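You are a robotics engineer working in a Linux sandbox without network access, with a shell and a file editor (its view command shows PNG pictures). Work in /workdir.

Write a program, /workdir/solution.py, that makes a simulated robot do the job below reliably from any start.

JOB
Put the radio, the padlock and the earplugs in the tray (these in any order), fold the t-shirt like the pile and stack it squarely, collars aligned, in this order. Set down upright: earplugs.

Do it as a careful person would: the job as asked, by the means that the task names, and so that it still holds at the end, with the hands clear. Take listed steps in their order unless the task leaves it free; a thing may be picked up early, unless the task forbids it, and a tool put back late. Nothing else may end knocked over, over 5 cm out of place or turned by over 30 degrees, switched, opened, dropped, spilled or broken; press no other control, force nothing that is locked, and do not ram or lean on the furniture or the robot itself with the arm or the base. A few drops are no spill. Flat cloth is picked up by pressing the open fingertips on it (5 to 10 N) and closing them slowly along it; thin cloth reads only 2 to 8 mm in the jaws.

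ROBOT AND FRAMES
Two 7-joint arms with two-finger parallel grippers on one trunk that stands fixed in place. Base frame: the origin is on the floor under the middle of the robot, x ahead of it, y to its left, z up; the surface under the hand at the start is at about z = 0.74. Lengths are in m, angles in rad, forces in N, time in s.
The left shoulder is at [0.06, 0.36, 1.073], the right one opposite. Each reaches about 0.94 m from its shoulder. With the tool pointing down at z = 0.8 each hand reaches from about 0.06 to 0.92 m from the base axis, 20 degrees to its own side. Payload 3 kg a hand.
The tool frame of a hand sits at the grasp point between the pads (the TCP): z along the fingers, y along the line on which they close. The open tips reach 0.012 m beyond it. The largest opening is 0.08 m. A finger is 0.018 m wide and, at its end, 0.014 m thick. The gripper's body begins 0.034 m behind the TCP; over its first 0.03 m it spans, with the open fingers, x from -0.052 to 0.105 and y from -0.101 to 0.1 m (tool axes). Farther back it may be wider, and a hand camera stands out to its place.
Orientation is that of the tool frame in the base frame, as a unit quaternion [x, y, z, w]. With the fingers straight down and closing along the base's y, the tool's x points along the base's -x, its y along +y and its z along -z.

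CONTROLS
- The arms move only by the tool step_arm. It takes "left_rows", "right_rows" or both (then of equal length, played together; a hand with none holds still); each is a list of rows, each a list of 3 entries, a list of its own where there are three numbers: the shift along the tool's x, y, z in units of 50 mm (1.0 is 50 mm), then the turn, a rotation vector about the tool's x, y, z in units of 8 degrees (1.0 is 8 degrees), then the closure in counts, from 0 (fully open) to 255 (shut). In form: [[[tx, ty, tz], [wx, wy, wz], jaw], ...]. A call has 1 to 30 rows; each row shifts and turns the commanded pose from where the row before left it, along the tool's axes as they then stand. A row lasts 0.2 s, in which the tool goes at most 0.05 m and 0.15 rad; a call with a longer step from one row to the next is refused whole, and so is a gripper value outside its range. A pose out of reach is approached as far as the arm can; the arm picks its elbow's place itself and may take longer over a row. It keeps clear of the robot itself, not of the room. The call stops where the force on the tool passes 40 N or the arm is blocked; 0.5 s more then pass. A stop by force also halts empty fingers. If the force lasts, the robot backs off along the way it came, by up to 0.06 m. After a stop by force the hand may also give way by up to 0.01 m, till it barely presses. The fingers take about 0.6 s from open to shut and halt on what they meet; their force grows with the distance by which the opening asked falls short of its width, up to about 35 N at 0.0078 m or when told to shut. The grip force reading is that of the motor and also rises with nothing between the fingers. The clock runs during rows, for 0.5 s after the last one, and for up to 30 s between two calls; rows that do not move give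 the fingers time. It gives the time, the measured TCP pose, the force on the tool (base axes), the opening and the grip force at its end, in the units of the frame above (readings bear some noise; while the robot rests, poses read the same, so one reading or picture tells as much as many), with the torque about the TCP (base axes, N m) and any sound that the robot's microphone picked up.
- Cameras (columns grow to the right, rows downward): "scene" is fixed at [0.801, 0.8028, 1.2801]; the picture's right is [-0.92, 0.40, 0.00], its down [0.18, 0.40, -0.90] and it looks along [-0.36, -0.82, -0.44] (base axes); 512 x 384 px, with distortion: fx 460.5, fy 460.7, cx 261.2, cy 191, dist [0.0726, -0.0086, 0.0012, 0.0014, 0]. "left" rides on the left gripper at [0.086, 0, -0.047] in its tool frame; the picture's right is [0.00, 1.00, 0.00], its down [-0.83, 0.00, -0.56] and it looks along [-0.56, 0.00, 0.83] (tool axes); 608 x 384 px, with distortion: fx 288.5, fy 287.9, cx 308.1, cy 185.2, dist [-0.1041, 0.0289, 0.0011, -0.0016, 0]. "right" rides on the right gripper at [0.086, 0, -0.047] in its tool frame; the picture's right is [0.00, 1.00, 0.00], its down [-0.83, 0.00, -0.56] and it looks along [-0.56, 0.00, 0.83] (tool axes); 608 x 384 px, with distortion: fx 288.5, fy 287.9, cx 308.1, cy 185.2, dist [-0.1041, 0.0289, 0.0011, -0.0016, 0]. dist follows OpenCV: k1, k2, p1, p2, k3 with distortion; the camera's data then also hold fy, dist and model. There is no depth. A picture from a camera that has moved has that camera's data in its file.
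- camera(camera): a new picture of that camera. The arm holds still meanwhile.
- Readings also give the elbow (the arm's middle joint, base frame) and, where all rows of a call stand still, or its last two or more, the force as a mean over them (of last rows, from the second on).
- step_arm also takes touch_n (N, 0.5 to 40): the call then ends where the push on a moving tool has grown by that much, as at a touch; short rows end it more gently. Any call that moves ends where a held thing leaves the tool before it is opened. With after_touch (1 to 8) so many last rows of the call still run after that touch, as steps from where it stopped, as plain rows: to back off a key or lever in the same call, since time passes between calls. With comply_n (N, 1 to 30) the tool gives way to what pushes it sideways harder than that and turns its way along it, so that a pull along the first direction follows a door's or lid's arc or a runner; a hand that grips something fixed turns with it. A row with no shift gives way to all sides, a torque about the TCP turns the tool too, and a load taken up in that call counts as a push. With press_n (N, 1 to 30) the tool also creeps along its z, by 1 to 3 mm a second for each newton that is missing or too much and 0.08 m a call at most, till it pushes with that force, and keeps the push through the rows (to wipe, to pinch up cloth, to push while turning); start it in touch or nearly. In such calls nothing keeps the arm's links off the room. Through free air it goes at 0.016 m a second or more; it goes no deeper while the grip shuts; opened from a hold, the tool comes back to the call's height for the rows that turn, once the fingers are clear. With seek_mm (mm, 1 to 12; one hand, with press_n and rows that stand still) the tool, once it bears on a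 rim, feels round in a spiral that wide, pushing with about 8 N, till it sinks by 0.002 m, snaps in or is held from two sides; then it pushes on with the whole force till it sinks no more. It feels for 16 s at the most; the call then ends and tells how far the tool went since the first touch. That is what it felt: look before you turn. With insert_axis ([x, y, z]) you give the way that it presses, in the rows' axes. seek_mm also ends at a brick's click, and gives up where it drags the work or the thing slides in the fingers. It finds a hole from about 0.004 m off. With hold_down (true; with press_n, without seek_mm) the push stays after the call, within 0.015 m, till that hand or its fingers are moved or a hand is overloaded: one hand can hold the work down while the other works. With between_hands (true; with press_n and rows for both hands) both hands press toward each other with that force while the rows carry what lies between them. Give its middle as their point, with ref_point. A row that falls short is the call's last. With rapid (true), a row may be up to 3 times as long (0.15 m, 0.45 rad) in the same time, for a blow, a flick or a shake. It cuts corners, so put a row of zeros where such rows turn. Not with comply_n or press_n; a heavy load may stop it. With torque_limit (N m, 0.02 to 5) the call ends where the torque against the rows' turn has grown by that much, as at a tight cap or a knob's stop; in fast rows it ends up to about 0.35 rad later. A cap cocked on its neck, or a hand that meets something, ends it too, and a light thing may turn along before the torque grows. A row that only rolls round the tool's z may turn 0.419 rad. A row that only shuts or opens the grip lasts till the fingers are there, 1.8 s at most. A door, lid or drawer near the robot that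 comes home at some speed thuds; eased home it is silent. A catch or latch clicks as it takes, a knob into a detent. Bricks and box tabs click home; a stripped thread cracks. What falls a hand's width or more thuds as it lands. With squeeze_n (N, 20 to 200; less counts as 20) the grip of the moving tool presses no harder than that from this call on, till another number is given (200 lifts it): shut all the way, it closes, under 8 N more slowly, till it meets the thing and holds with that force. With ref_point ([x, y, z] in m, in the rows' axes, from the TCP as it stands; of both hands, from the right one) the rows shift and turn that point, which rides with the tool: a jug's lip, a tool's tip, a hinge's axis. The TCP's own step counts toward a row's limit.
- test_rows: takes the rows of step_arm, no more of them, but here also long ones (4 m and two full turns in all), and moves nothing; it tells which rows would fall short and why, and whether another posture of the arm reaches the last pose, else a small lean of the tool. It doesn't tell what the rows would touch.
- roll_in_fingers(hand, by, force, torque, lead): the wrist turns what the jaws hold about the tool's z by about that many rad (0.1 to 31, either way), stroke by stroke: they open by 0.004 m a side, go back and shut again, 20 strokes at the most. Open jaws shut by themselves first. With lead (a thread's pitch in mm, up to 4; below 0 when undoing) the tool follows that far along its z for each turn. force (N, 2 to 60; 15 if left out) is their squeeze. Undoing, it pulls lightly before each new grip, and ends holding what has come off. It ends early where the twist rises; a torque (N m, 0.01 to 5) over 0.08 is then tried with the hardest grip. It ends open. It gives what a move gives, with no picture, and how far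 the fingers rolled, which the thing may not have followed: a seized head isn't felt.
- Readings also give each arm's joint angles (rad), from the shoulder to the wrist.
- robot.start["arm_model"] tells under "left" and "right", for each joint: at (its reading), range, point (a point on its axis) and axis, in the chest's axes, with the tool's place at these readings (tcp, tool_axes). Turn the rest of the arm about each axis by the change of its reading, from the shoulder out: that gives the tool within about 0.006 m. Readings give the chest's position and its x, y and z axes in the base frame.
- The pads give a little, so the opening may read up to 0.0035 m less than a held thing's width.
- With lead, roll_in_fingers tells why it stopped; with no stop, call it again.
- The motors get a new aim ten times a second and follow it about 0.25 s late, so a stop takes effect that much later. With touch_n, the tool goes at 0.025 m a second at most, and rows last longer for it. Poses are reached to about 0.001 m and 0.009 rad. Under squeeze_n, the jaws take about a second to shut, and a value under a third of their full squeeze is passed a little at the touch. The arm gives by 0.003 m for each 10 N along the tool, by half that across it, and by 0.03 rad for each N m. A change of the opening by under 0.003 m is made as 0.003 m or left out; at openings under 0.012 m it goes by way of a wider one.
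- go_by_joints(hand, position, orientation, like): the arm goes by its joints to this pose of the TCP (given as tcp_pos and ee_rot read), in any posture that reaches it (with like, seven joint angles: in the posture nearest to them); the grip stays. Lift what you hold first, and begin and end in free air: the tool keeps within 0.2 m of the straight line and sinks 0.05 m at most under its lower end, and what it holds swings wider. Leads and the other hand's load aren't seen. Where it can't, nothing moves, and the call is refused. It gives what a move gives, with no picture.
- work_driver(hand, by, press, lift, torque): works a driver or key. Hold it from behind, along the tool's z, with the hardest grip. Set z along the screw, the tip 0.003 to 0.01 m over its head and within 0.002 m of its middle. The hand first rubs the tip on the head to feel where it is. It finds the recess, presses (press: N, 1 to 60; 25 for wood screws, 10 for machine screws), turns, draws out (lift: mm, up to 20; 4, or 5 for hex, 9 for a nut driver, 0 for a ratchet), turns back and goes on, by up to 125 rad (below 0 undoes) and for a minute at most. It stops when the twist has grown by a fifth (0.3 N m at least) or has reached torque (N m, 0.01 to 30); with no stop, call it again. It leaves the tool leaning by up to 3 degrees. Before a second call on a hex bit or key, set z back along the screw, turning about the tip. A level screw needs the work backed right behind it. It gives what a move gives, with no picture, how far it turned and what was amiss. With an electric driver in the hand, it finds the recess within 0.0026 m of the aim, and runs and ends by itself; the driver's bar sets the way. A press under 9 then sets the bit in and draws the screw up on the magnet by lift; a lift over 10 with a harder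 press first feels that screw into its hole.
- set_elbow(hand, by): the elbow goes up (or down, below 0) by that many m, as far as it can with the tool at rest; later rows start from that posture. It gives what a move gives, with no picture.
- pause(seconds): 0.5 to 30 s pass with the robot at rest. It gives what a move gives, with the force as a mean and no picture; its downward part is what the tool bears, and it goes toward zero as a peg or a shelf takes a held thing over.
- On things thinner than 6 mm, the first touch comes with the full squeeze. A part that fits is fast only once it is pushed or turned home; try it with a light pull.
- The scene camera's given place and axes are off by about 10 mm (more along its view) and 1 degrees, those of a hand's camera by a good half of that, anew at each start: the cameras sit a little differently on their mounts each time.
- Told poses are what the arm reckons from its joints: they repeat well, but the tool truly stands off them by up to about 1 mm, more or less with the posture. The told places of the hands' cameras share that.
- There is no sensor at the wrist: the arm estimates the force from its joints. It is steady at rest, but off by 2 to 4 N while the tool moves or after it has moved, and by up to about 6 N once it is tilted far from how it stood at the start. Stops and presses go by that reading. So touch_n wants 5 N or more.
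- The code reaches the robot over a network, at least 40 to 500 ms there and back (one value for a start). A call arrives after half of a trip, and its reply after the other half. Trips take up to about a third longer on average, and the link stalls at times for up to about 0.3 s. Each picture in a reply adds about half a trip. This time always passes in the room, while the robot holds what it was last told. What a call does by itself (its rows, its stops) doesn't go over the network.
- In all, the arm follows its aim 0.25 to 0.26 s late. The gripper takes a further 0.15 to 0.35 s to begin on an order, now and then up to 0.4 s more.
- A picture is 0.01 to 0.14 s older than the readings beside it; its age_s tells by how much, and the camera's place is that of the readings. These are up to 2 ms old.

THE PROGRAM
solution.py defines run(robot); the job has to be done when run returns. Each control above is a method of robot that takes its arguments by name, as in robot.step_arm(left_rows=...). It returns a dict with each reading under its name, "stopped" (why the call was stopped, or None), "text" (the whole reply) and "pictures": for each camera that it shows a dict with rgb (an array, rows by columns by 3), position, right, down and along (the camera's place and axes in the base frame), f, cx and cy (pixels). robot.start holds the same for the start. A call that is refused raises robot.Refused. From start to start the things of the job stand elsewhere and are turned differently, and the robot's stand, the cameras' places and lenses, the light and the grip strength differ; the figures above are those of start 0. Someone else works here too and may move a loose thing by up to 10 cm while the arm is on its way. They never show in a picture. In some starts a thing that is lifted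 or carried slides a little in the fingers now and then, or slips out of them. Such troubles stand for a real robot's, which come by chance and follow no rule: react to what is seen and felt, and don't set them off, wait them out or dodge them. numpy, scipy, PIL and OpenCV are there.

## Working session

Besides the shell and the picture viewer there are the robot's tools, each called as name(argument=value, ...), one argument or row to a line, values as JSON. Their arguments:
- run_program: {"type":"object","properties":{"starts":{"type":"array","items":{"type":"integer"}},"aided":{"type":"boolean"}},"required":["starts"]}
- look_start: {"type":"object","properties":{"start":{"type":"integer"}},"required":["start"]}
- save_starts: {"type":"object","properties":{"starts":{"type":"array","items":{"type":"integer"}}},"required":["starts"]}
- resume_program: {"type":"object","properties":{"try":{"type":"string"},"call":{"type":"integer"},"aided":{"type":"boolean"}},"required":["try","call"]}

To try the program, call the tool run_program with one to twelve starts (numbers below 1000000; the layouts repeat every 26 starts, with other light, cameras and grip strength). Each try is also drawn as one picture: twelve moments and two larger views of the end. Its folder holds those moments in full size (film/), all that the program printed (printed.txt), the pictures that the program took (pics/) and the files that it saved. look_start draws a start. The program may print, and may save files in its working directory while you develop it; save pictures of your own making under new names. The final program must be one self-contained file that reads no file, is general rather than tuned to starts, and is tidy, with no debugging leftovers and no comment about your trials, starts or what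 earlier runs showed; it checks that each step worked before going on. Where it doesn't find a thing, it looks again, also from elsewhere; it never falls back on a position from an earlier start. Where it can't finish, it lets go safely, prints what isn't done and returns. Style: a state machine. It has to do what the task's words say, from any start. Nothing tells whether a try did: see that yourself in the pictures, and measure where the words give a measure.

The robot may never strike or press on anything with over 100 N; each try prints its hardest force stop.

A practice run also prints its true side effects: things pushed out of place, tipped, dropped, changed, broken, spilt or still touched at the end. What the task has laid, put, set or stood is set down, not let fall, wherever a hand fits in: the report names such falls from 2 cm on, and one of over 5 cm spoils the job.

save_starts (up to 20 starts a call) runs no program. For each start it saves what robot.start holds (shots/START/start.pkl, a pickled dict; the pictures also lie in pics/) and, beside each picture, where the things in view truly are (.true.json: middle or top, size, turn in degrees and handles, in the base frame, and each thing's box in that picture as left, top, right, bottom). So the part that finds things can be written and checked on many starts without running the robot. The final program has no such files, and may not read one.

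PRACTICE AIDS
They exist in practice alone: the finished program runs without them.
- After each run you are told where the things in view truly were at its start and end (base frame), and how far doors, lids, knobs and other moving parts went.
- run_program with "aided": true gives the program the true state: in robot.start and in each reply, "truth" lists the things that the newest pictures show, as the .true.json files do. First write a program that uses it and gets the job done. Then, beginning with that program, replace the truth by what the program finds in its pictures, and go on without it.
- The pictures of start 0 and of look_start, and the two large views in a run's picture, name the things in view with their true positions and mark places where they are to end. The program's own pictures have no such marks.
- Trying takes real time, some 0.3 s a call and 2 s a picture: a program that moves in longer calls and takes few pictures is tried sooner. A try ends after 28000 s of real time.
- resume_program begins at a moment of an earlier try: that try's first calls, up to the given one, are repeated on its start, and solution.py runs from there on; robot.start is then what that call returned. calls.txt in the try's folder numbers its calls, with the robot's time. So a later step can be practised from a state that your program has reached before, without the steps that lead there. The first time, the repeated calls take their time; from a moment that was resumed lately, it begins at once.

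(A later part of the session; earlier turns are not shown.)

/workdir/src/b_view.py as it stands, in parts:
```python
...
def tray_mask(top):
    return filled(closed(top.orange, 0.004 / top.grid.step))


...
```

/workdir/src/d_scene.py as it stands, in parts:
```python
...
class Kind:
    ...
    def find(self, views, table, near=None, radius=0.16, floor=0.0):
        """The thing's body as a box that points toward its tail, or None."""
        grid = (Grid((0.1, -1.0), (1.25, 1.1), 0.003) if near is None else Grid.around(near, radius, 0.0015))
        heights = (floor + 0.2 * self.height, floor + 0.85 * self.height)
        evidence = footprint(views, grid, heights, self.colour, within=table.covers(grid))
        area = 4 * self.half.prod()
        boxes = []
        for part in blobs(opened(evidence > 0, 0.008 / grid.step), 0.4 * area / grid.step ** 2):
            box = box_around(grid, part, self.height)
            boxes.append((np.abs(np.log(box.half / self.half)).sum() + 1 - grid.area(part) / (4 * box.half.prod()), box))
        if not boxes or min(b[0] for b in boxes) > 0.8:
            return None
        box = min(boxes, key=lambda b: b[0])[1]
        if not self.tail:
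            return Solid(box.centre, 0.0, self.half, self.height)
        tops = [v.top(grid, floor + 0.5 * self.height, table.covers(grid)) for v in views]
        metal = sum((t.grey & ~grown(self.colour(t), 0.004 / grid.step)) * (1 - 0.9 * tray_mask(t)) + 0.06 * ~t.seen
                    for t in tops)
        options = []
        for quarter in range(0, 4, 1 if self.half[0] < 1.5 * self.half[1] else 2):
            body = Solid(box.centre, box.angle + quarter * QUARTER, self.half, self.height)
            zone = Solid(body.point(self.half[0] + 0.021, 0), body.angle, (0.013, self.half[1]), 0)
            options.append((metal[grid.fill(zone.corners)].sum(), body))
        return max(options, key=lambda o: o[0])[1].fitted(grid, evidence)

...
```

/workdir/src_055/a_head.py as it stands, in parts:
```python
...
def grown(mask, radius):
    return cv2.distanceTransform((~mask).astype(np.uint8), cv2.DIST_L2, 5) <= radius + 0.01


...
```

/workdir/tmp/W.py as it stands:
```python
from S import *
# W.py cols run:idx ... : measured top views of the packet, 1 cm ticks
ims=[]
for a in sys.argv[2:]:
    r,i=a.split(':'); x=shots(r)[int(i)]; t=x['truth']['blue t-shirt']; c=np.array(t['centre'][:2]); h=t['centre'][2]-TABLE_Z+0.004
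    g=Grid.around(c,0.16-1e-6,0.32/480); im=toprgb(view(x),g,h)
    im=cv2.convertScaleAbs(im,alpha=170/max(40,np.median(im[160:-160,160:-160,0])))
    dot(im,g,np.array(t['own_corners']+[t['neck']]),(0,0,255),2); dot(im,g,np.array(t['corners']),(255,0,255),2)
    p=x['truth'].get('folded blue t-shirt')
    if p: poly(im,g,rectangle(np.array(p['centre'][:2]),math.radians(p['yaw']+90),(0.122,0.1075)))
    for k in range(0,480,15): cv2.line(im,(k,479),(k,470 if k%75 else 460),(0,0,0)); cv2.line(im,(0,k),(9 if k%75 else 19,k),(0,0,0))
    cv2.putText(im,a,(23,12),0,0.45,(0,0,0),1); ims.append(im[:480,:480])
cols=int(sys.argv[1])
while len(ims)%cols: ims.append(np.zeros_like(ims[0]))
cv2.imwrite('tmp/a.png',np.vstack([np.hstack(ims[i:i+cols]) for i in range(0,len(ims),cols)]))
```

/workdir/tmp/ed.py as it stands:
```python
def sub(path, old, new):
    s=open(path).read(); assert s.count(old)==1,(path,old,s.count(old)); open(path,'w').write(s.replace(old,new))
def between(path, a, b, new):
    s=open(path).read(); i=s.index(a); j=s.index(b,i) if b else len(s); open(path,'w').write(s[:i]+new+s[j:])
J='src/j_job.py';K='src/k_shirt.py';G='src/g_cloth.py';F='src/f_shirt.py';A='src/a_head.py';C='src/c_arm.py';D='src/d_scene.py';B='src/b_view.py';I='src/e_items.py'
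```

```bash
cd /workdir; export PYTHONPATH=$PYTHONPATH:tmp; cat tmp/V.py; cat src/f_shirt.py
```

```text
from S import *
# V.py cols size run[:states] ... : top views of each look of the shirt (two views merged)
cols,size=int(sys.argv[1]),int(sys.argv[2]); ims=[]
for a in sys.argv[3:]:
    r,*f=a.split(':'); S=[x for x in shots(r) if x['hand']!='scene' and x['state'] in ('read_shirt','line_up','check_stack','stack','fold_side','fold_half')]
    groups=[]
    for x in S:
        if groups and x['n']==groups[-1][-1]['n']+1 and x['hand']!=groups[-1][-1]['hand']: groups[-1].append(x)
        else: groups.append([x])
    idx=range(len(groups))
    if f: idx=[i for p in f[0].split(',') for i in (list(idx)[slice(*[int(q) if q else None for q in p.split('..')])] if '..' in p else [list(idx)[int(p)]])]
    for i in idx:
        G=groups[i]; t=G[-1]['truth'].get('blue t-shirt'); c=np.array(t['centre'][:2])
        small=t['lies_open']<0.4; h=t["centre"][2]-TABLE_Z+(0.012 if small else 0)
        half=0.19 if small else 0.29
        g=Grid.around(c,half-1e-6,2*half/size)
        V=[view(x) for x in G]; im=toprgb(V[0],g,h)
        if len(V)>1:
            other=toprgb(V[1],g,h).astype(float); ok=[v.top(g,h).seen[::-1,::-1] for v in V]
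            both=ok[0]&ok[1]
            if both.sum()>100: other*=im[both].mean(0)/other[both].mean(0)
            use=(ok[1]&(~ok[0]|(g.xy[::-1,::-1,1]<c[1]-0.0)))
            im[use]=other.clip(0,255)[use]
        im=cv2.convertScaleAbs(im,alpha=150/max(40,np.median(im[size//3:-size//3,size//3:-size//3,0]))*1.15)
        dot(im,g,np.array(t['own_corners']+[t['neck']]),(0,0,255),2)
        p=G[-1]['truth'].get('folded blue t-shirt')
        if p and small: poly(im,g,rectangle(np.array(p['centre'][:2]),math.radians(p['yaw']+90),(0.122,0.1075)))
        cv2.putText(im,f"{r[4:]} {i} #{G[0]['n']} {G[0]['state']}",(3,12),0,0.45,(0,0,0),1); ims.append(im[:size,:size])
while len(ims)%cols: ims.append(np.zeros_like(ims[0]))
cv2.imwrite('tmp/a.png',np.vstack([np.hstack(ims[i:i+cols]) for i in range(0,len(ims),cols)]))


# ---------------------------------------------------------------- the t-shirt

OVERHANG, RUN_UP = 0.04, 0.03
LIFTING = ((0.01, 0.068), (0.035, 0.12), (0.07, 0.17), (0.1, 0.278))
LAYING = ((0.2, 0.278), (0.192, 0.25), (0.15, 0.22), (0.1, 0.19), (0.045, 0.15), (0.0, 0.1), (-0.02, 0.072))
TURNOVER = ((0.68, 0.2), (0.2, 0.215), (-0.28, 0.2), (-0.62, 0.15), (-0.83, 0.1), (-0.99, 0.055), (-1.09, 0.033))


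class Shirt:
    """The t-shirt as it shows from above: its outline, its tips and its straight edges."""

    LENGTH, HALF = 0.48, 0.176

    def __init__(self, views, table, centre, solids, height=0.004):
        self.grid = grid = Grid.around(centre, 0.5, 0.002)
        for view, solid in itertools.product(views, solids):
            view.hide([at(c, h) for c in rectangle(solid.centre, solid.angle, solid.half + 0.008)
                       for h in (0.0, solid.height)])
        self.tops = [view.top(grid, height, table is None or table.covers(grid)) for view in views]
        self.seen = np.any([top.seen for top in self.tops], 0)
        bare = np.any([top.seen & ~self.fabric(top) for top in self.tops], 0)
        parts = blobs(opened(closed(self.seen & ~bare, 1), 1), 0.008 / grid.step ** 2)
        if not parts:
            raise Trouble("the t-shirt is not in view")
        self.mask = filled(parts[0])
        self.outline = grid.outline(self.mask)
        self.centre, self.area = grid.xy[self.mask].mean(0), grid.area(self.mask)

    @staticmethod
    def fabric(top):
        blue = top.seen & (top.blueness - top.redness > 0.13) & (top.blueness > 0.19)
        emblem = top.seen & (top.redness > 0.12) & (top.blueness < 0.0) & grown(opened(blue, 2), 0.02 / top.grid.step)
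        return blue | grown(opened(emblem, 1), 1)

    def tips(self, radius=0.022):
        """The corners of the outline, each with the direction from it into the cloth and how blunt it is."""
        kernel = disk(radius / self.grid.step).astype(np.float32)
        cover = cv2.filter2D((self.mask | ~self.seen).astype(np.float32), -1, kernel / kernel.sum())
        cover = self.grid.read(cover, self.outline)
        corners = (cover == ndimage.minimum_filter1d(cover, int(0.06 / self.grid.step), mode="wrap")) & (cover < 0.46)
        inner = self.grid.xy[self.mask]
        return [(tip, unit(inner[np.linalg.norm(inner - tip, axis=1) < radius].mean(0) - tip), blunt)
                for tip, blunt in zip(self.outline[corners], cover[corners])]

    def tip(self, merit):
        """The corner of most merit, of which the sharper ones get a little more, and the way into the cloth."""
        tips = self.tips()
        if not tips:
            raise Trouble("the t-shirt shows no tip")
        return max(tips, key=lambda t: merit(t[0]) - 0.25 * t[2])[:2]

    def reach(self, origin, way, offsets):
        """How far the cloth reaches from origin along way, on parallel lines so far to the left."""
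        steps = np.arange(-0.3, 0.6, 0.001)
        points = origin + np.asarray(offsets)[:, None, None] * left_of(way) + steps[:, None] * way
        return np.where(self.grid.read(self.mask, points) > 0.5, steps, -0.3).max(1)

    def edge(self, origin, way, first, last):
        """A stretch of the edge that faces way: its distance, its turn and how far it strays from straight."""
        offsets = np.linspace(first, last, 24)
        reach = self.reach(origin, way, offsets)
        slope = np.median((reach[12:] - reach[:12]) / (offsets[12:] - offsets[:12]))
        rest = reach - slope * (offsets - offsets.mean())
        return np.median(rest), -math.atan(slope), np.percentile(np.abs(rest - np.median(rest)), 90)

    def body(self, inward, length):
        """The box from the edge nearest the robot over so much of both sides; None unless all three are straight."""
        along = inward
        for _ in range(3):
            left, right = (self.outline[np.argmax(self.outline @ (side * left_of(along) - along))] for side in (1, -1))
            along = -left_of(unit(left - right))
        origin, half = (left + right) / 2, np.linalg.norm(left - right) / 2
        for _ in range(3):
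            across = left_of(along)
            near = self.edge(origin, -along, -0.8 * half, 0.8 * half)
            left, right = self.edge(origin, across, -length, -0.03), self.edge(origin, -across, 0.03, length)
            origin, half = origin - near[0] * along + (left[0] - right[0]) / 2 * across, (left[0] + right[0]) / 2
            turns = np.array([near[1], left[1], right[1]])
            along = heading(angle_of(along) + np.average(turns, weights=np.square([1.6 * half, length, length])))
        if half < 0.05 or max(near[2], left[2], right[2]) > 0.018 or np.ptp(turns) > 0.5 or along @ inward < 0.6:
            return None
        end = self.reach(origin, along, np.linspace(-0.07, 0.07, 15)).max()
        return Solid(origin + end / 2 * along, angle_of(along), (end / 2, half), 0.0)

    def printed(self):
        """The print, from a view that shows its words if there is one; None where it does not show."""
        marks = [mark for mark in (lettering(top, self.mask) for top in self.tops) if mark]
        return min(marks, key=lambda mark: mark.angle is None, default=None)

    def neck(self, box):
        """The point midway between the collar's two tips at the far end of a box; None unless both show."""
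        offsets = np.arange(-0.12, 0.1201, 0.002)
        reach = ndimage.uniform_filter1d(self.reach(box.centre, box.along, offsets), 3)
        peak = sum(np.minimum(reach - np.roll(reach, shift), 0.012) for shift in (-9, 9))
        pairs = [(min(peak[i], peak[j]) + (reach[i] + reach[j]) / 2 - np.median(reach[i + 12:j - 11]), i, j)
                 for i in range(9, 60) for j in range(i + 46, min(i + 60, len(offsets) - 9))
                 if abs(reach[i] - reach[j]) < 0.025]
        relief, i, j = max(pairs, default=(0, 0, 0))
        return box.point((reach[i] + reach[j]) / 2, (offsets[i] + offsets[j]) / 2) if relief > 0.014 else None

    def midline(self, box):
        """The box moved and turned so that its axis runs midway between the cloth's two sides."""
        stations = np.linspace(0.03 - box.half[0], box.half[0] - 0.06, 24)
        left, right = (self.reach(box.centre, side * left_of(box.along), -side * stations) for side in (1, -1))
        shown = left + right > 0.14
        if shown.sum() < 8:
            return box
        slope, offset = np.polyfit(stations[shown], (left - right)[shown] / 2, 1)
        return Solid(box.point(0, offset), box.angle + math.atan(slope), box.half, box.height)

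    def corner(self, way):
        """The point of the outline that lies farthest along way."""
        return self.outline[np.argmax(self.outline @ way)]

    def jut(self, box):
        """By how much the cloth sticks out beyond the run of its sides at the most, where along the box, and how far left."""
        stations, juts = np.linspace(-1, 1, 48) * box.half[0], []
        for side in (1, -1):
            reach = self.reach(box.centre, side * left_of(box.along), -side * stations)
            juts.append((reach.max() - np.median(reach[5:-5]), stations[np.argmax(reach)], side * reach.max()))
        return max(juts)

    def packet(self):
        """The box of the t-shirt folded in half, pointing toward its collar; None if it is not such a packet."""
        box, mark = box_around(self.grid, self.mask, 0.03), self.printed()
        if mark is None or mark.angle is None or not 0.08 < box.half[1] < box.half[0] < 0.15 or self.area < 3 * box.half.prod():
            return None
        box = box.fitted(self.grid, np.where(self.mask, 1, -1) * self.seen, free=True)
        quarters = round(wrap(mark.angle - box.angle) / QUARTER)
        return Solid(box.centre, wrap(box.angle + quarters * QUARTER), np.roll(box.half, quarters), box.height)
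```

```bash
cd /workdir; export PYTHONPATH=$PYTHONPATH:tmp; python3 - <<'E'
from ed import *
sub(D,'''        metal = sum((t.grey & ~grown(self.colour(t), 0.004 / grid.step)) * (1 - 0.9 * tray_mask(t)) + 0.06 * ~t.seen
                    for t in tops)
''','''        metal = sum((t.grey & ~grown(self.colour(t), 0.004 / grid.step) & ~(tray_mask(t) & (floor == 0))) + 0.06 * ~t.seen
                    for t in tops)
''')
E
python3 tmp/r2.py | tail -12;  awk '/STATE fold_half/{c++} c>=2' runs/056_start92/log.txt | cut -c1-330; python3 tmp/V.py 4 380 056_start92:-9..
```

```text
040_start19 radio 11 check_item [5.2 1.8 0. ] [5.2 1.8 0. ]
043_start32 radio 16 check_item [ 5.6  0.2 -0. ] [ 5.6  0.2 -0. ]
053_start55 radio 11 check_item [6.4  0.7  0.01] [6.4  0.7  0.01]
055_start66 radio 9 pick_item [99 99  9] [ 2.2  -2.2  -0.02]
055_start66 radio 30 check_item [ 5.4  -0.7   0.01] [ 5.4  -0.7   0.01]
055_start75 radio 13 check_item [ 7.1 -3.5 -0. ] [ 7.1 -3.5 -0. ]
056_start103 radio 9 pick_item [-0.5   0.4   3.14] [-0.8 -0.4 -0. ]
056_start92 radio 9 pick_item [99 99  9] [ 2.6  -0.6  -0.03]
57 [1.5 0.6 0. ] [2.94 1.84 0.01]
57 [1.7  0.6  0.01] [2.6  1.3  0.01]
STATE fold_half after #306 cpu 32.1
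  #307 [424.6|2487] step n=8 {'rapid': True} l:[0.806 0.07  0.801] g30.4 F[ 0. -1. -0.] r:[ 0.787 -0.047  0.8  ] g29.6 F[ 0. -2. -1.] 
  #308 [425.5|2492] step n=2  l:[0.805 0.07  0.763] g30.4 F[ 0. -0.  1.] r:[ 0.789 -0.047  0.762] g29.6 F[-1. -1. -0.] 
  #309 [428.3|2525] step n=11 {'press_n': 7} l:[0.798 0.068 0.757] g3.0 F[-2. -1.  7.] r:[ 0.782 -0.045  0.758] g3.0 F[-0. -0.  7.] 
  #310 [433.6|2609] step n=25  l:[0.39  0.036 0.812] g3.0 F[ 1. -0.  0.] r:[ 0.398 -0.07   0.804] g3.0 F[ 0. -0. -1.] stopped in row 24 (left hand): the force on the tool passed its limit 
TROUBLE fold_half the cloth did not arrive (stopped in row 24 (left hand): the force on the tool passed its limit at 46 N (the readings are from after the stop) (hand on the other arm); the commanded pose is now the measured one) line 1908
  #311 [438.0|2678] step n=16  l:[0.796 0.063 0.771] g2.7 F[3. 4. 5.] r:[ 0.776 -0.041  0.762] g3.0 F[-3. -6. -4.] 
  #312 [439.2|2694] step n=3  l:[0.796 0.063 0.774] g29.6 F[2. 4. 2.] r:[ 0.776 -0.041  0.766] g30.0 F[-3. -6. -4.] 
  #313 [440.5|2710] step n=5  l:[0.795 0.058 0.822] g29.6 F[0. 0. 0.] stopped in row 4 (right hand): the force on the tool passed its limit 
  #314 [442.3|2724] step n=6  r:[ 0.777 -0.039  0.889] g30.0 F[-1. -4. -0.] 
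STATE read_shirt after #314 cpu 32.4
  #315 [443.5|2725] step n=2  l:[0.794 0.062 0.84 ] g29.6 F[ 1.  1. -0.] stopped in row 2 (right hand): the force on the tool passed its limit 
TROUBLE read_shirt the arm did not get there (stopped in row 2 (right hand): the force on the tool passed its limit at 40 N (the readings are from after the stop); the commanded pose is now the measured one) line 1647
  #316 [444.7|2728] step n=3  l:[0.796 0.065 0.888] g29.6 F[ 4.  4. -5.] 
   SHIRT -> read_shirt [[0.364, -0.037, -0.01], [0.382, 0.009, 0.015], [0.62, 0.04, 0.043], [0.67, -0.006, 0.011], [0.813, 0.024, 0.002]] open 0.47 top 0.783 c [0.589, 0.011] PILE [([0.723, 0.525], -100.0), ([0.732, 0.52], -103.0)]
   area 0.08 sheet (array([0.585, 0.01 ]), array([0.474, 0.352]), 0.063) packet None pile (array([0.712, 0.519]), array([0.219, 0.201]), np.float64(-0.192)) goal -0.0 False
STATE read_shirt after #316 cpu 32.6
  #317 [447.7|2732] step n=7 {'rapid': True} l:[0.518 0.344 1.191] g79.4 F[ 0. -1. -0.] r:[0.517 0.002 1.185] g80.2 F[-1. -1. -0.] 
  #318 [449.2|2734] step n=1  r:[ 0.517 -0.003  1.19 ] g80.2 F[-0. -0. -1.] 
  #319 [451.5|2737] go_b n= {'hand': 'left'} l:[0.518 0.347 1.189] g79.4 F[ 1. -2.  1.] r:[ 0.518 -0.003  1.19 ] g80.2 F[-0. -1. -0.] 
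  #320 look left shot 93
  #321 look right shot 94
   SHIRT -> shift_shirt [[0.364, -0.037, -0.01], [0.382, 0.009, 0.015], [0.62, 0.04, 0.043], [0.67, -0.006, 0.011], [0.813, 0.024, 0.002]] open 0.47 top 0.783 c [0.589, 0.011] PILE [([0.723, 0.525], -100.0), ([0.732, 0.52], -103.0)]
   area 0.0814 sheet (array([0.58 , 0.013]), array([0.474, 0.352]), 0.052) packet None pile (array([0.712, 0.519]), array([0.219, 0.201]), np.float64(-0.192)) goal -0.032 False
STATE shift_shirt after #321 cpu 33.0
  #322 [454.8|2745] go_b n= {'hand': 'right'} l:[0.518 0.346 1.189] g79.4 F[ 1. -2.  1.] r:[ 0.42 -0.32  1.08] g80.2 F[-0.  0. -0.] 
  #323 [457.2|2748] step n=8 {'rapid': True} l:[0.49  0.01  0.809] g79.4 F[0. 0. 0.] 
  #324 [458.2|2753] step n=2  l:[0.49  0.007 0.77 ] g79.4 F[-0. -1.  1.] 
  #325 [459.3|2768] step n=1 {'touch_n': 7} l:[0.492 0.008 0.757] g79.4 F[ 1. -1.  4.] 
  #326 [461.0|2789] step n=5 {'press_n': 7} l:[0.459 0.008 0.757] g79.4 F[ 2. -0.  3.] 
  #327 [462.2|2802] step n=3  l:[0.458 0.008 0.877] g79.4 F[ 1. -0. -1.] 
STATE read_shirt after #327 cpu 33.2
  #328 [464.0|2807] step n=5 {'rapid': True} l:[0.518 0.225 1.191] g79.4 F[ 2. -2. -0.] r:[ 0.517 -0.124  1.189] g80.2 F[ 0. -2. -2.] 
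  #329 look left shot 95
  #330 look right shot 96
   SHIRT -> fold_half [[0.365, -0.031, -0.049], [0.358, 0.014, -0.018], [0.588, 0.04, 0.042], [0.639, -0.006, 0.011], [0.783, 0.024, 0.002]] open 0.45 top 0.782 c [0.561, 0.011] PILE [([0.723, 0.525], -100.0), ([0.732, 0.52], -103.0)]
   area 0.0749 sheet (array([0.549, 0.013]), array([0.474, 0.352]), 0.043) packet None pile (array([0.712, 0.519]), array([0.219, 0.201]), np.float64(-0.192)) goal -0.0 False
STATE fold_half after #330 cpu 33.6
  #331 [466.8|2814] step n=8 {'rapid': True} l:[0.771 0.07  0.8  ] g29.6 F[0. 1. 1.] r:[ 0.76  -0.046  0.804] g29.6 F[ 0. -2. -0.] 
  #332 [467.7|2819] step n=2  l:[0.771 0.068 0.76 ] g29.6 F[-1.  2.  2.] r:[ 0.758 -0.045  0.76 ] g29.6 F[ 0. -2.  1.] 
  #333 [470.5|2850] step n=11 {'press_n': 7} l:[0.762 0.065 0.756] g3.0 F[ 3. 15.  5.] r:[ 0.749 -0.043  0.758] g4.2 F[  1. -17.   4.] 
  #334 [473.4|2892] step n=25  l:[0.658 0.062 0.949] g3.0 F[-1. -0.  1.] r:[ 0.647 -0.042  0.95 ] g3.8 F[-2. -1.  1.] stopped in row 12 (right hand): the force on the tool passed its limit
TROUBLE fold_half the cloth did not arrive (stopped in row 12 (right hand): the force on the tool passed its limit at 40 N (the readings are from after the stop) (hand on the other arm); the commanded pose is now the measured one) line 1908
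  #335 [476.1|2928] step n=9  l:[0.762 0.068 0.764] g3.0 F[1. 5. 2.] r:[ 0.746 -0.047  0.763] g4.2 F[ 0. -7. -0.] 
  #336 [477.8|2951] step n=3  l:[0.762 0.068 0.767] g30.0 F[ 1.  3. -2.] r:[ 0.747 -0.047  0.765] g30.0 F[ 1. -6. -1.] 
  #337 [479.6|2972] step n=6  l:[0.761 0.064 0.89 ] g30.0 F[ 1. -0. -0.] 
  #338 [481.4|2986] step n=6  r:[ 0.746 -0.046  0.888] g30.0 F[-2. -4. -5.] 
STATE read_shirt after #338 cpu 33.9
  #339 [484.2|2990] step n=6 {'rapid': True} l:[0.514 0.219 1.188] g80.2 F[-0.  0.  1.] r:[ 0.521 -0.119  1.195] g80.2 F[0. 1. 0.] 
  #340 [485.7|2992] step n=1  r:[ 0.518 -0.123  1.19 ] g80.2 F[ 0.  0. -0.] 
  #341 [487.3|2993] step n=1  l:[0.517 0.226 1.19 ] g80.2 F[ 1. -0. -0.] 
  #342 look left shot 97
  #343 look right shot 98
   SHIRT -> fold_half [[0.362, -0.032, -0.013], [0.376, 0.018, 0.012], [0.613, 0.04, 0.045], [0.65, -0.006, 0.019], [0.782, 0.016, 0.002]] open 0.45 top 0.785 c [0.584, 0.006] PILE [([0.723, 0.525], -100.0), ([0.732, 0.52], -103.0)]
   area 0.0768 sheet (array([0.547, 0.009]), array([0.474, 0.352]), 0.035) packet None pile (array([0.712, 0.519]), array([0.219, 0.201]), np.float64(-0.192)) goal -0.0 False
STATE fold_half after #343 cpu 34.2
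  #344 [490.1|3000] step n=8 {'rapid': True} l:[0.779 0.054 0.803] g30.4 F[-0. -1.  1.] r:[ 0.748 -0.057  0.803] g30.4 F[-1. -1.  0.] 
  #345 [491.1|3009] step n=2  l:[0.777 0.056 0.76 ] g30.4 F[-0. -0.  1.] r:[ 0.747 -0.06   0.762] g30.4 F[ 1. -1.  1.] 
  #346 [493.9|3051] step n=11 {'press_n': 7} l:[0.767 0.049 0.756] g2.7 F[2. 4. 6.] r:[ 0.736 -0.054  0.76 ] g4.2 F[ 2. -4.  6.] 
  #347 [498.4|3103] step n=26  l:[0.476 0.05  0.902] g2.7 F[ 2. -0.  2.] r:[ 0.478 -0.061  0.898] g4.2 F[-1. -2. -1.] stopped in row 20 (right hand): the force on the tool passed its limit
TROUBLE fold_half the cloth did not arrive (stopped in row 20 (right hand): the force on the tool passed its limit at 40 N (the readings are from after the stop); the commanded pose is now the measured one) line 1908
  #348 [501.9|3140] step n=15  l:[0.767 0.048 0.768] g2.7 F[1. 4. 4.] r:[ 0.735 -0.052  0.768] g4.2 F[ 0. -4. -0.] 
  #349 [503.2|3159] step n=3  l:[0.767 0.048 0.769] g30.8 F[2. 4. 2.] r:[ 0.735 -0.052  0.769] g30.0 F[-1. -6. -2.] 
  #350 [505.0|3175] step n=6  l:[0.765 0.046 0.89 ] g30.8 F[-0.  1.  1.] 
  #351 [506.6|3187] step n=5  r:[ 0.734 -0.052  0.888] g30.0 F[-3. -4. -5.] 
STATE read_shirt after #351 cpu 34.5
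  #352 [509.3|3190] step n=6 {'rapid': True} l:[0.514 0.221 1.188] g80.2 F[-0. -0.  1.] r:[ 0.52  -0.12   1.193] g79.4 F[-1. -0. -1.] 
  #353 [510.1|3191] step n=1  r:[ 0.518 -0.124  1.19 ] g79.4 F[-1. -0. -0.] 
  #354 [511.6|3193] step n=1  l:[0.517 0.226 1.19 ] g80.2 F[-0. -2.  0.] 
  #355 look left shot 99
  #356 look right shot 100
   SHIRT -> fold_half [[0.378, -0.034, 0.013], [0.402, 0.019, 0.017], [0.622, 0.033, 0.045], [0.663, -0.021, 0.019], [0.785, 0.005, 0.009]] open 0.45 top 0.786 c [0.603, 0.0] PILE [([0.723, 0.525], -100.0), ([0.732, 0.52], -103.0)]
   area 0.078 sheet (array([0.553, 0.   ]), array([0.474, 0.352]), 0.017) packet None pile (array([0.712, 0.519]), array([0.219, 0.201]), np.float64(-0.192)) goal -0.0 False
STATE fold_half after #356 cpu 34.9
```

View /workdir/tmp/a.png

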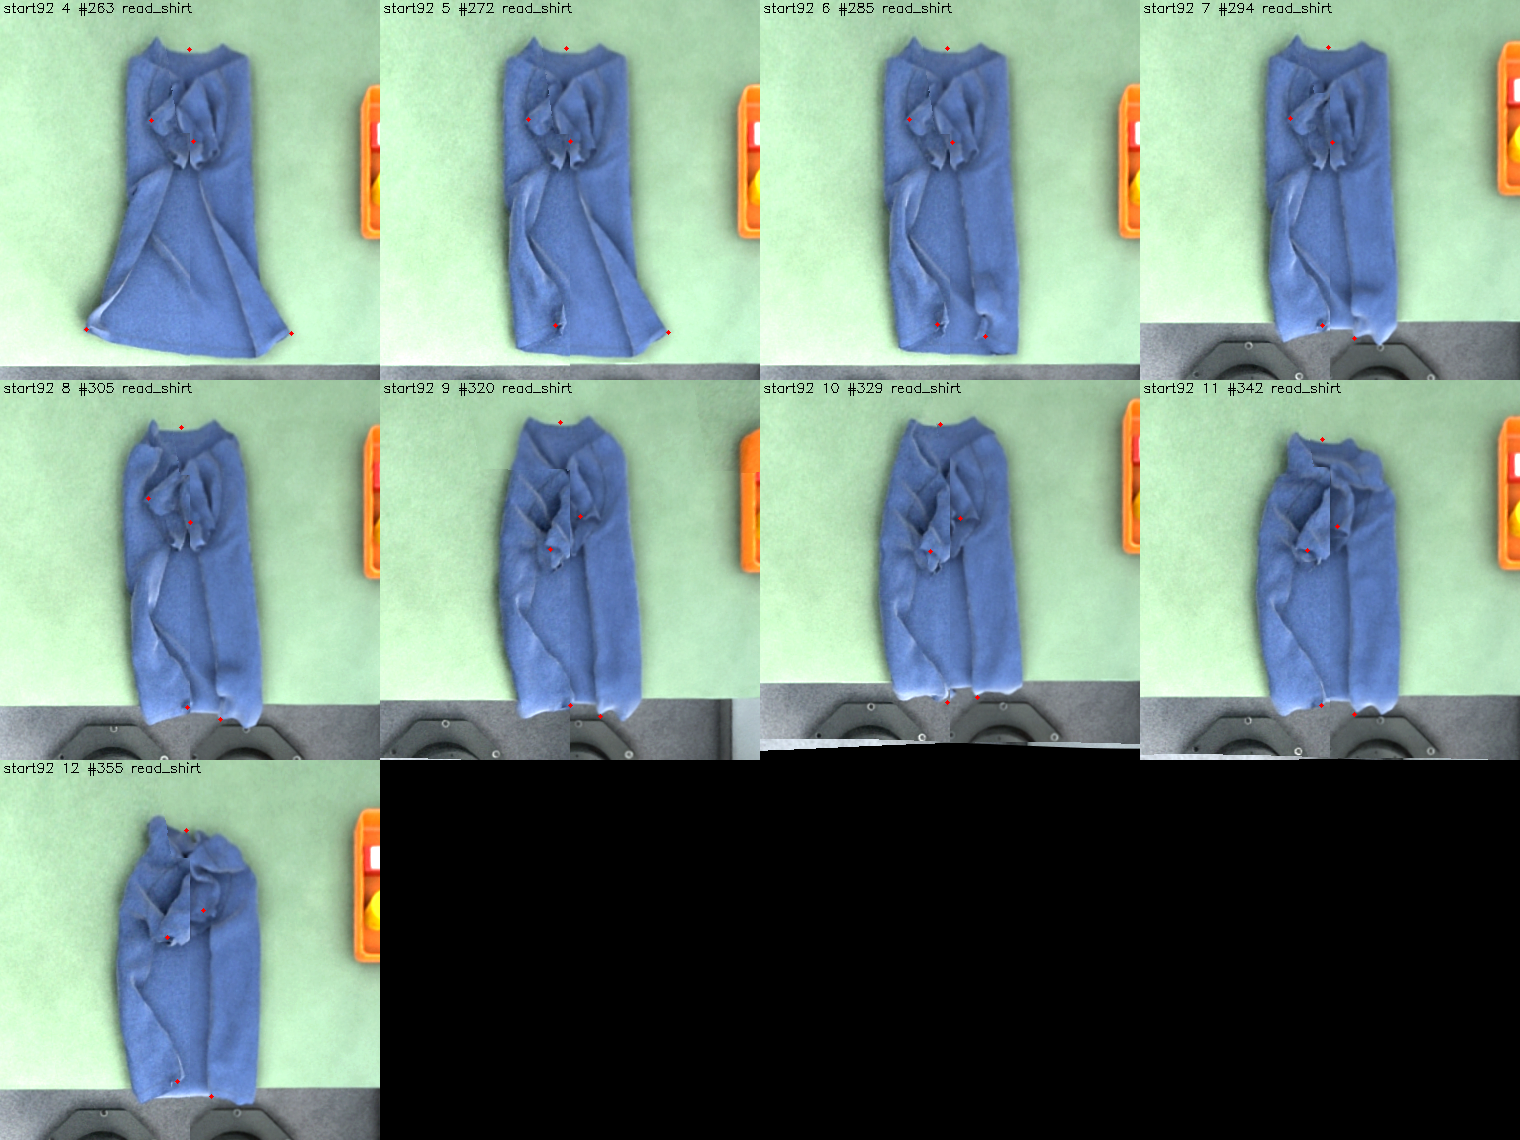

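```bash
cd /workdir; export PYTHONPATH=$PYTHONPATH:tmp; cat tmp/E.py; for f in runs/05[0-6]_*/log.txt runs/04[3-9]_*/log.txt; do awk -v f=$f '/^STATE/{s=$2} s=="fold_half" && /press_n.: 7/ && /r:/{print f, $0; getline; print "      ", $0}' $f | sed -E 's/\[[0-9.]+\|[0-9]+\] step//; s/F\[[^]]*\]//g' | cut -c1-170 | paste - - | cut -c1-290; done | grep -v "start92"
```

```text
# E.py batch : for each run the packet before stacking, the stack after landing and the last look
import sys,subprocess,glob,os
from S import shots
args=[]
for d in sorted(glob.glob(f'runs/{sys.argv[1]}_start*')):
    r=os.path.basename(d)
    if len(sys.argv)>2 and r.split('start')[1] not in sys.argv[2].split(','): continue
    S=shots(r); st=[x['state'] for x in S]
    if 'check_stack' not in st: continue
    i=st.index('check_stack'); first=st.index('line_up')+1
    args+= [f'{r}:{first}',f'{r}:{i-1}',f'{r}:{i}',f'{r}:{len(S)-1}']
subprocess.run(['python3','tmp/W.py','4']+args)
runs/053_start52/log.txt   #140  n=11 {'press_n': 7} l:[0.79  0.075 0.758] g2.9  r:[ 0.802 -0.088  0.758] g3.6  	         #141  n=24  l:[0.414 0.033 0.77 ] g2.9  r:[ 0.445 -0.137  0.772] g2.9  
runs/053_start53/log.txt   #157  n=11 {'press_n': 7} l:[0.779 0.041 0.758] g3.1  r:[ 0.784 -0.117  0.758] g2.4  	         #158  n=24  l:[0.373 0.022 0.767] g3.1  r:[ 0.386 -0.149  0.771] g2.4  
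runs/053_start54/log.txt   #139  n=11 {'press_n': 7} l:[0.775 0.102 0.758] g3.4  r:[ 0.778 -0.056  0.758] g3.1  	         #140  n=24  l:[0.375 0.092 0.769] g3.2  r:[ 0.384 -0.077  0.77 ] g2.9  
runs/053_start55/log.txt   #165  n=11 {'press_n': 7} l:[0.735 0.072 0.759] g3.8  r:[ 0.722 -0.078  0.758] g2.9  	         #166  n=24  l:[0.318 0.063 0.771] g3.8  r:[ 0.344 -0.1    0.773] g2.7  
runs/053_start60/log.txt   #139  n=11 {'press_n': 7} l:[0.782 0.101 0.758] g3.3  r:[ 0.786 -0.051  0.757] g4.1  	         #140  n=24  l:[0.417 0.082 0.769] g3.3  r:[ 0.432 -0.08   0.771] g3.7  
runs/053_start61/log.txt   #147  n=11 {'press_n': 7} l:[ 0.75  -0.045  0.758] g3.7  r:[ 0.755 -0.198  0.758] g3.3  	         #148  n=24  l:[ 0.377 -0.057  0.768] g3.5  r:[ 0.39  -0.221  0.771] g3.3  
runs/054_start67/log.txt   #151  n=11 {'press_n': 7} l:[0.783 0.104 0.757] g3.6  r:[ 0.778 -0.031  0.758] g2.8  	         #152  n=24  l:[0.413 0.107 0.768] g3.6  r:[ 0.424 -0.04   0.771] g2.4  
runs/054_start68/log.txt   #139  n=11 {'press_n': 7} l:[0.736 0.075 0.758] g3.2  r:[ 0.731 -0.06   0.758] g3.2  	         #140  n=24  l:[0.311 0.07  0.769] g3.2  r:[ 0.324 -0.076  0.769] g3.2  
runs/054_start69/log.txt   #176  n=11 {'press_n': 7} l:[0.637 0.081 0.757] g3.6  r:[ 0.633 -0.05   0.757] g4.3  	         #177  n=24  l:[0.21  0.067 0.768] g3.6  r:[ 0.226 -0.074  0.77 ] g4.1  
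runs/054_start70/log.txt   #157  n=11 {'press_n': 7} l:[0.775 0.032 0.757] g3.0  r:[ 0.78  -0.125  0.758] g3.6  	         #158  n=24  l:[0.46  0.013 0.766] g3.0  r:[ 0.482 -0.15   0.769] g3.4  
runs/054_start71/log.txt   #202  n=11 {'press_n': 7} l:[0.786 0.085 0.758] g3.2  r:[ 0.785 -0.05   0.758] g2.6  	         #203  n=24  l:[0.462 0.076 0.769] g3.2  r:[ 0.474 -0.069  0.771] g2.6  
runs/056_start100/log.txt   #140  n=11 {'press_n': 7} l:[0.727 0.091 0.757] g3.5  r:[ 0.726 -0.056  0.758] g3.7  	         #141  n=24  l:[0.316 0.086 0.768] g3.5  r:[ 0.326 -0.073  0.771] g3.5  
runs/056_start102/log.txt   #157  n=11 {'press_n': 7} l:[0.778 0.109 0.758] g5.5  r:[ 0.784 -0.056  0.758] g3.9  	         #158  n=24  l:[0.361 0.08  0.769] g5.2  r:[ 0.384 -0.094  0.77 ] g3.6  
runs/056_start103/log.txt   #133  n=11 {'press_n': 7} l:[0.672 0.057 0.757] g3.1  r:[ 0.683 -0.11   0.758] g1.0  	         #134  n=2  r:[ 0.683 -0.11   0.778] g0.8  
runs/056_start121/log.txt   #164  n=11 {'press_n': 7} l:[0.616 0.101 0.758] g4.4  r:[ 0.632 -0.062  0.758] g0.4  	         #165  n=2  r:[ 0.631 -0.062  0.775] g0.0  
runs/056_start82/log.txt   #160  n=11 {'press_n': 7} l:[0.796 0.09  0.757] g3.0  r:[ 0.789 -0.066  0.757] g0.0  	         #161  n=2  r:[ 0.788 -0.067  0.775] g0.0  
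runs/056_start84/log.txt   #144  n=11 {'press_n': 7} l:[0.776 0.081 0.757] g2.7  r:[ 0.774 -0.068  0.758] g3.5  	         #145  n=24  l:[0.366 0.072 0.772] g2.7  r:[ 0.378 -0.082  0.768] g3.4  
runs/056_start89/log.txt   #161  n=11 {'press_n': 7} l:[0.782 0.088 0.758] g3.9  r:[ 0.775 -0.062  0.758] g0.0  	         #162  n=2  r:[ 0.773 -0.061  0.776] g0.0  
runs/056_start93/log.txt   #155  n=11 {'press_n': 7} l:[0.768 0.124 0.757] g3.0  r:[ 0.77  -0.03   0.758] g3.0  	         #156  n=25  l:[0.401 0.111 0.769] g3.0  r:[ 0.415 -0.054  0.77 ] g2.7  
runs/056_start97/log.txt   #176  n=11 {'press_n': 7} l:[0.787 0.099 0.756] g3.6  r:[ 0.787 -0.048  0.758] g3.3  	         #177  n=25  l:[0.444 0.079 0.771] g3.6  r:[ 0.467 -0.079  0.77 ] g3.0  
runs/056_start98/log.txt   #154  n=11 {'press_n': 7} l:[0.78  0.043 0.757] g3.0  r:[ 0.788 -0.11   0.758] g2.6  	         #155  n=25  l:[0.363 0.023 0.771] g3.0  r:[ 0.373 -0.142  0.772] g2.2  
runs/043_start30/log.txt   #157  n=11 {'press_n': 7} l:[0.793 0.108 0.757] g3.6  r:[ 0.795 -0.056  0.758] g5.5  	         #158  n=24  l:[0.421 0.084 0.77 ] g3.7  r:[ 0.446 -0.089  0.771] g2.9  
runs/043_start31/log.txt   #158  n=11 {'press_n': 7} l:[0.782 0.086 0.757] g3.1  r:[ 0.775 -0.062  0.758] g2.6  	         #159  n=24  l:[0.368 0.077 0.771] g3.1  r:[ 0.388 -0.081  0.771] g2.6  
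runs/043_start32/log.txt   #160  n=11 {'press_n': 7} l:[0.79  0.083 0.758] g3.5  r:[ 0.79  -0.065  0.758] g2.4  	         #161  n=24  l:[0.376 0.085 0.769] g3.5  r:[ 0.376 -0.073  0.77 ] g1.9  
runs/043_start33/log.txt   #140  n=11 {'press_n': 7} l:[0.784 0.066 0.758] g3.5  r:[ 0.776 -0.077  0.758] g3.2  	         #141  n=24  l:[0.371 0.062 0.769] g3.5  r:[ 0.388 -0.094  0.769] g3.2  
runs/043_start39/log.txt   #140  n=11 {'press_n': 7} l:[0.787 0.07  0.758] g2.8  r:[ 0.778 -0.069  0.758] g3.1  	         #141  n=24  l:[0.368 0.065 0.77 ] g2.8  r:[ 0.384 -0.085  0.768] g3.1  
```

```bash
cd /workdir; export PYTHONPATH=$PYTHONPATH:tmp; python3 tmp/E.py 056
```

```text
(no output)
```

View /workdir/tmp/a.png

```text
read_image /workdir/tmp/a.png failed: ret.returncode=1, ret.stderr=b'convert: the picture is 1920x4800 pixels; each side may be at most 4096\n'
```

```bash
cd /workdir; export PYTHONPATH=$PYTHONPATH:tmp; cat tmp/W.py; python3 tmp/E.py 056 100,102,103,121,82; python3 -c "
import cv2;im=cv2.imread('tmp/a.png');cv2.imwrite('tmp/a1.png',cv2.resize(im,None,fx=0.75,fy=0.75,interpolation=cv2.INTER_AREA))"; python3 tmp/E.py 056 84,89,93,97,98;python3 -c "
import cv2;im=cv2.imread('tmp/a.png');cv2.imwrite('tmp/a2.png',cv2.resize(im,None,fx=0.75,fy=0.75,interpolation=cv2.INTER_AREA))"
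```

```text
from S import *
# W.py cols run:idx ... : measured top views of the packet, 1 cm ticks
ims=[]
for a in sys.argv[2:]:
    r,i=a.split(':'); x=shots(r)[int(i)]; t=x['truth']['blue t-shirt']; c=np.array(t['centre'][:2]); h=t['centre'][2]-TABLE_Z+0.004
    g=Grid.around(c,0.16-1e-6,0.32/480); im=toprgb(view(x),g,h)
    im=cv2.convertScaleAbs(im,alpha=170/max(40,np.median(im[160:-160,160:-160,0])))
    dot(im,g,np.array(t['own_corners']+[t['neck']]),(0,0,255),2); dot(im,g,np.array(t['corners']),(255,0,255),2)
    p=x['truth'].get('folded blue t-shirt')
    if p: poly(im,g,rectangle(np.array(p['centre'][:2]),math.radians(p['yaw']+90),(0.122,0.1075)))
    for k in range(0,480,15): cv2.line(im,(k,479),(k,470 if k%75 else 460),(0,0,0)); cv2.line(im,(0,k),(9 if k%75 else 19,k),(0,0,0))
    cv2.putText(im,a,(23,12),0,0.45,(0,0,0),1); ims.append(im[:480,:480])
cols=int(sys.argv[1])
while len(ims)%cols: ims.append(np.zeros_like(ims[0]))
cv2.imwrite('tmp/a.png',np.vstack([np.hstack(ims[i:i+cols]) for i in range(0,len(ims),cols)]))
```

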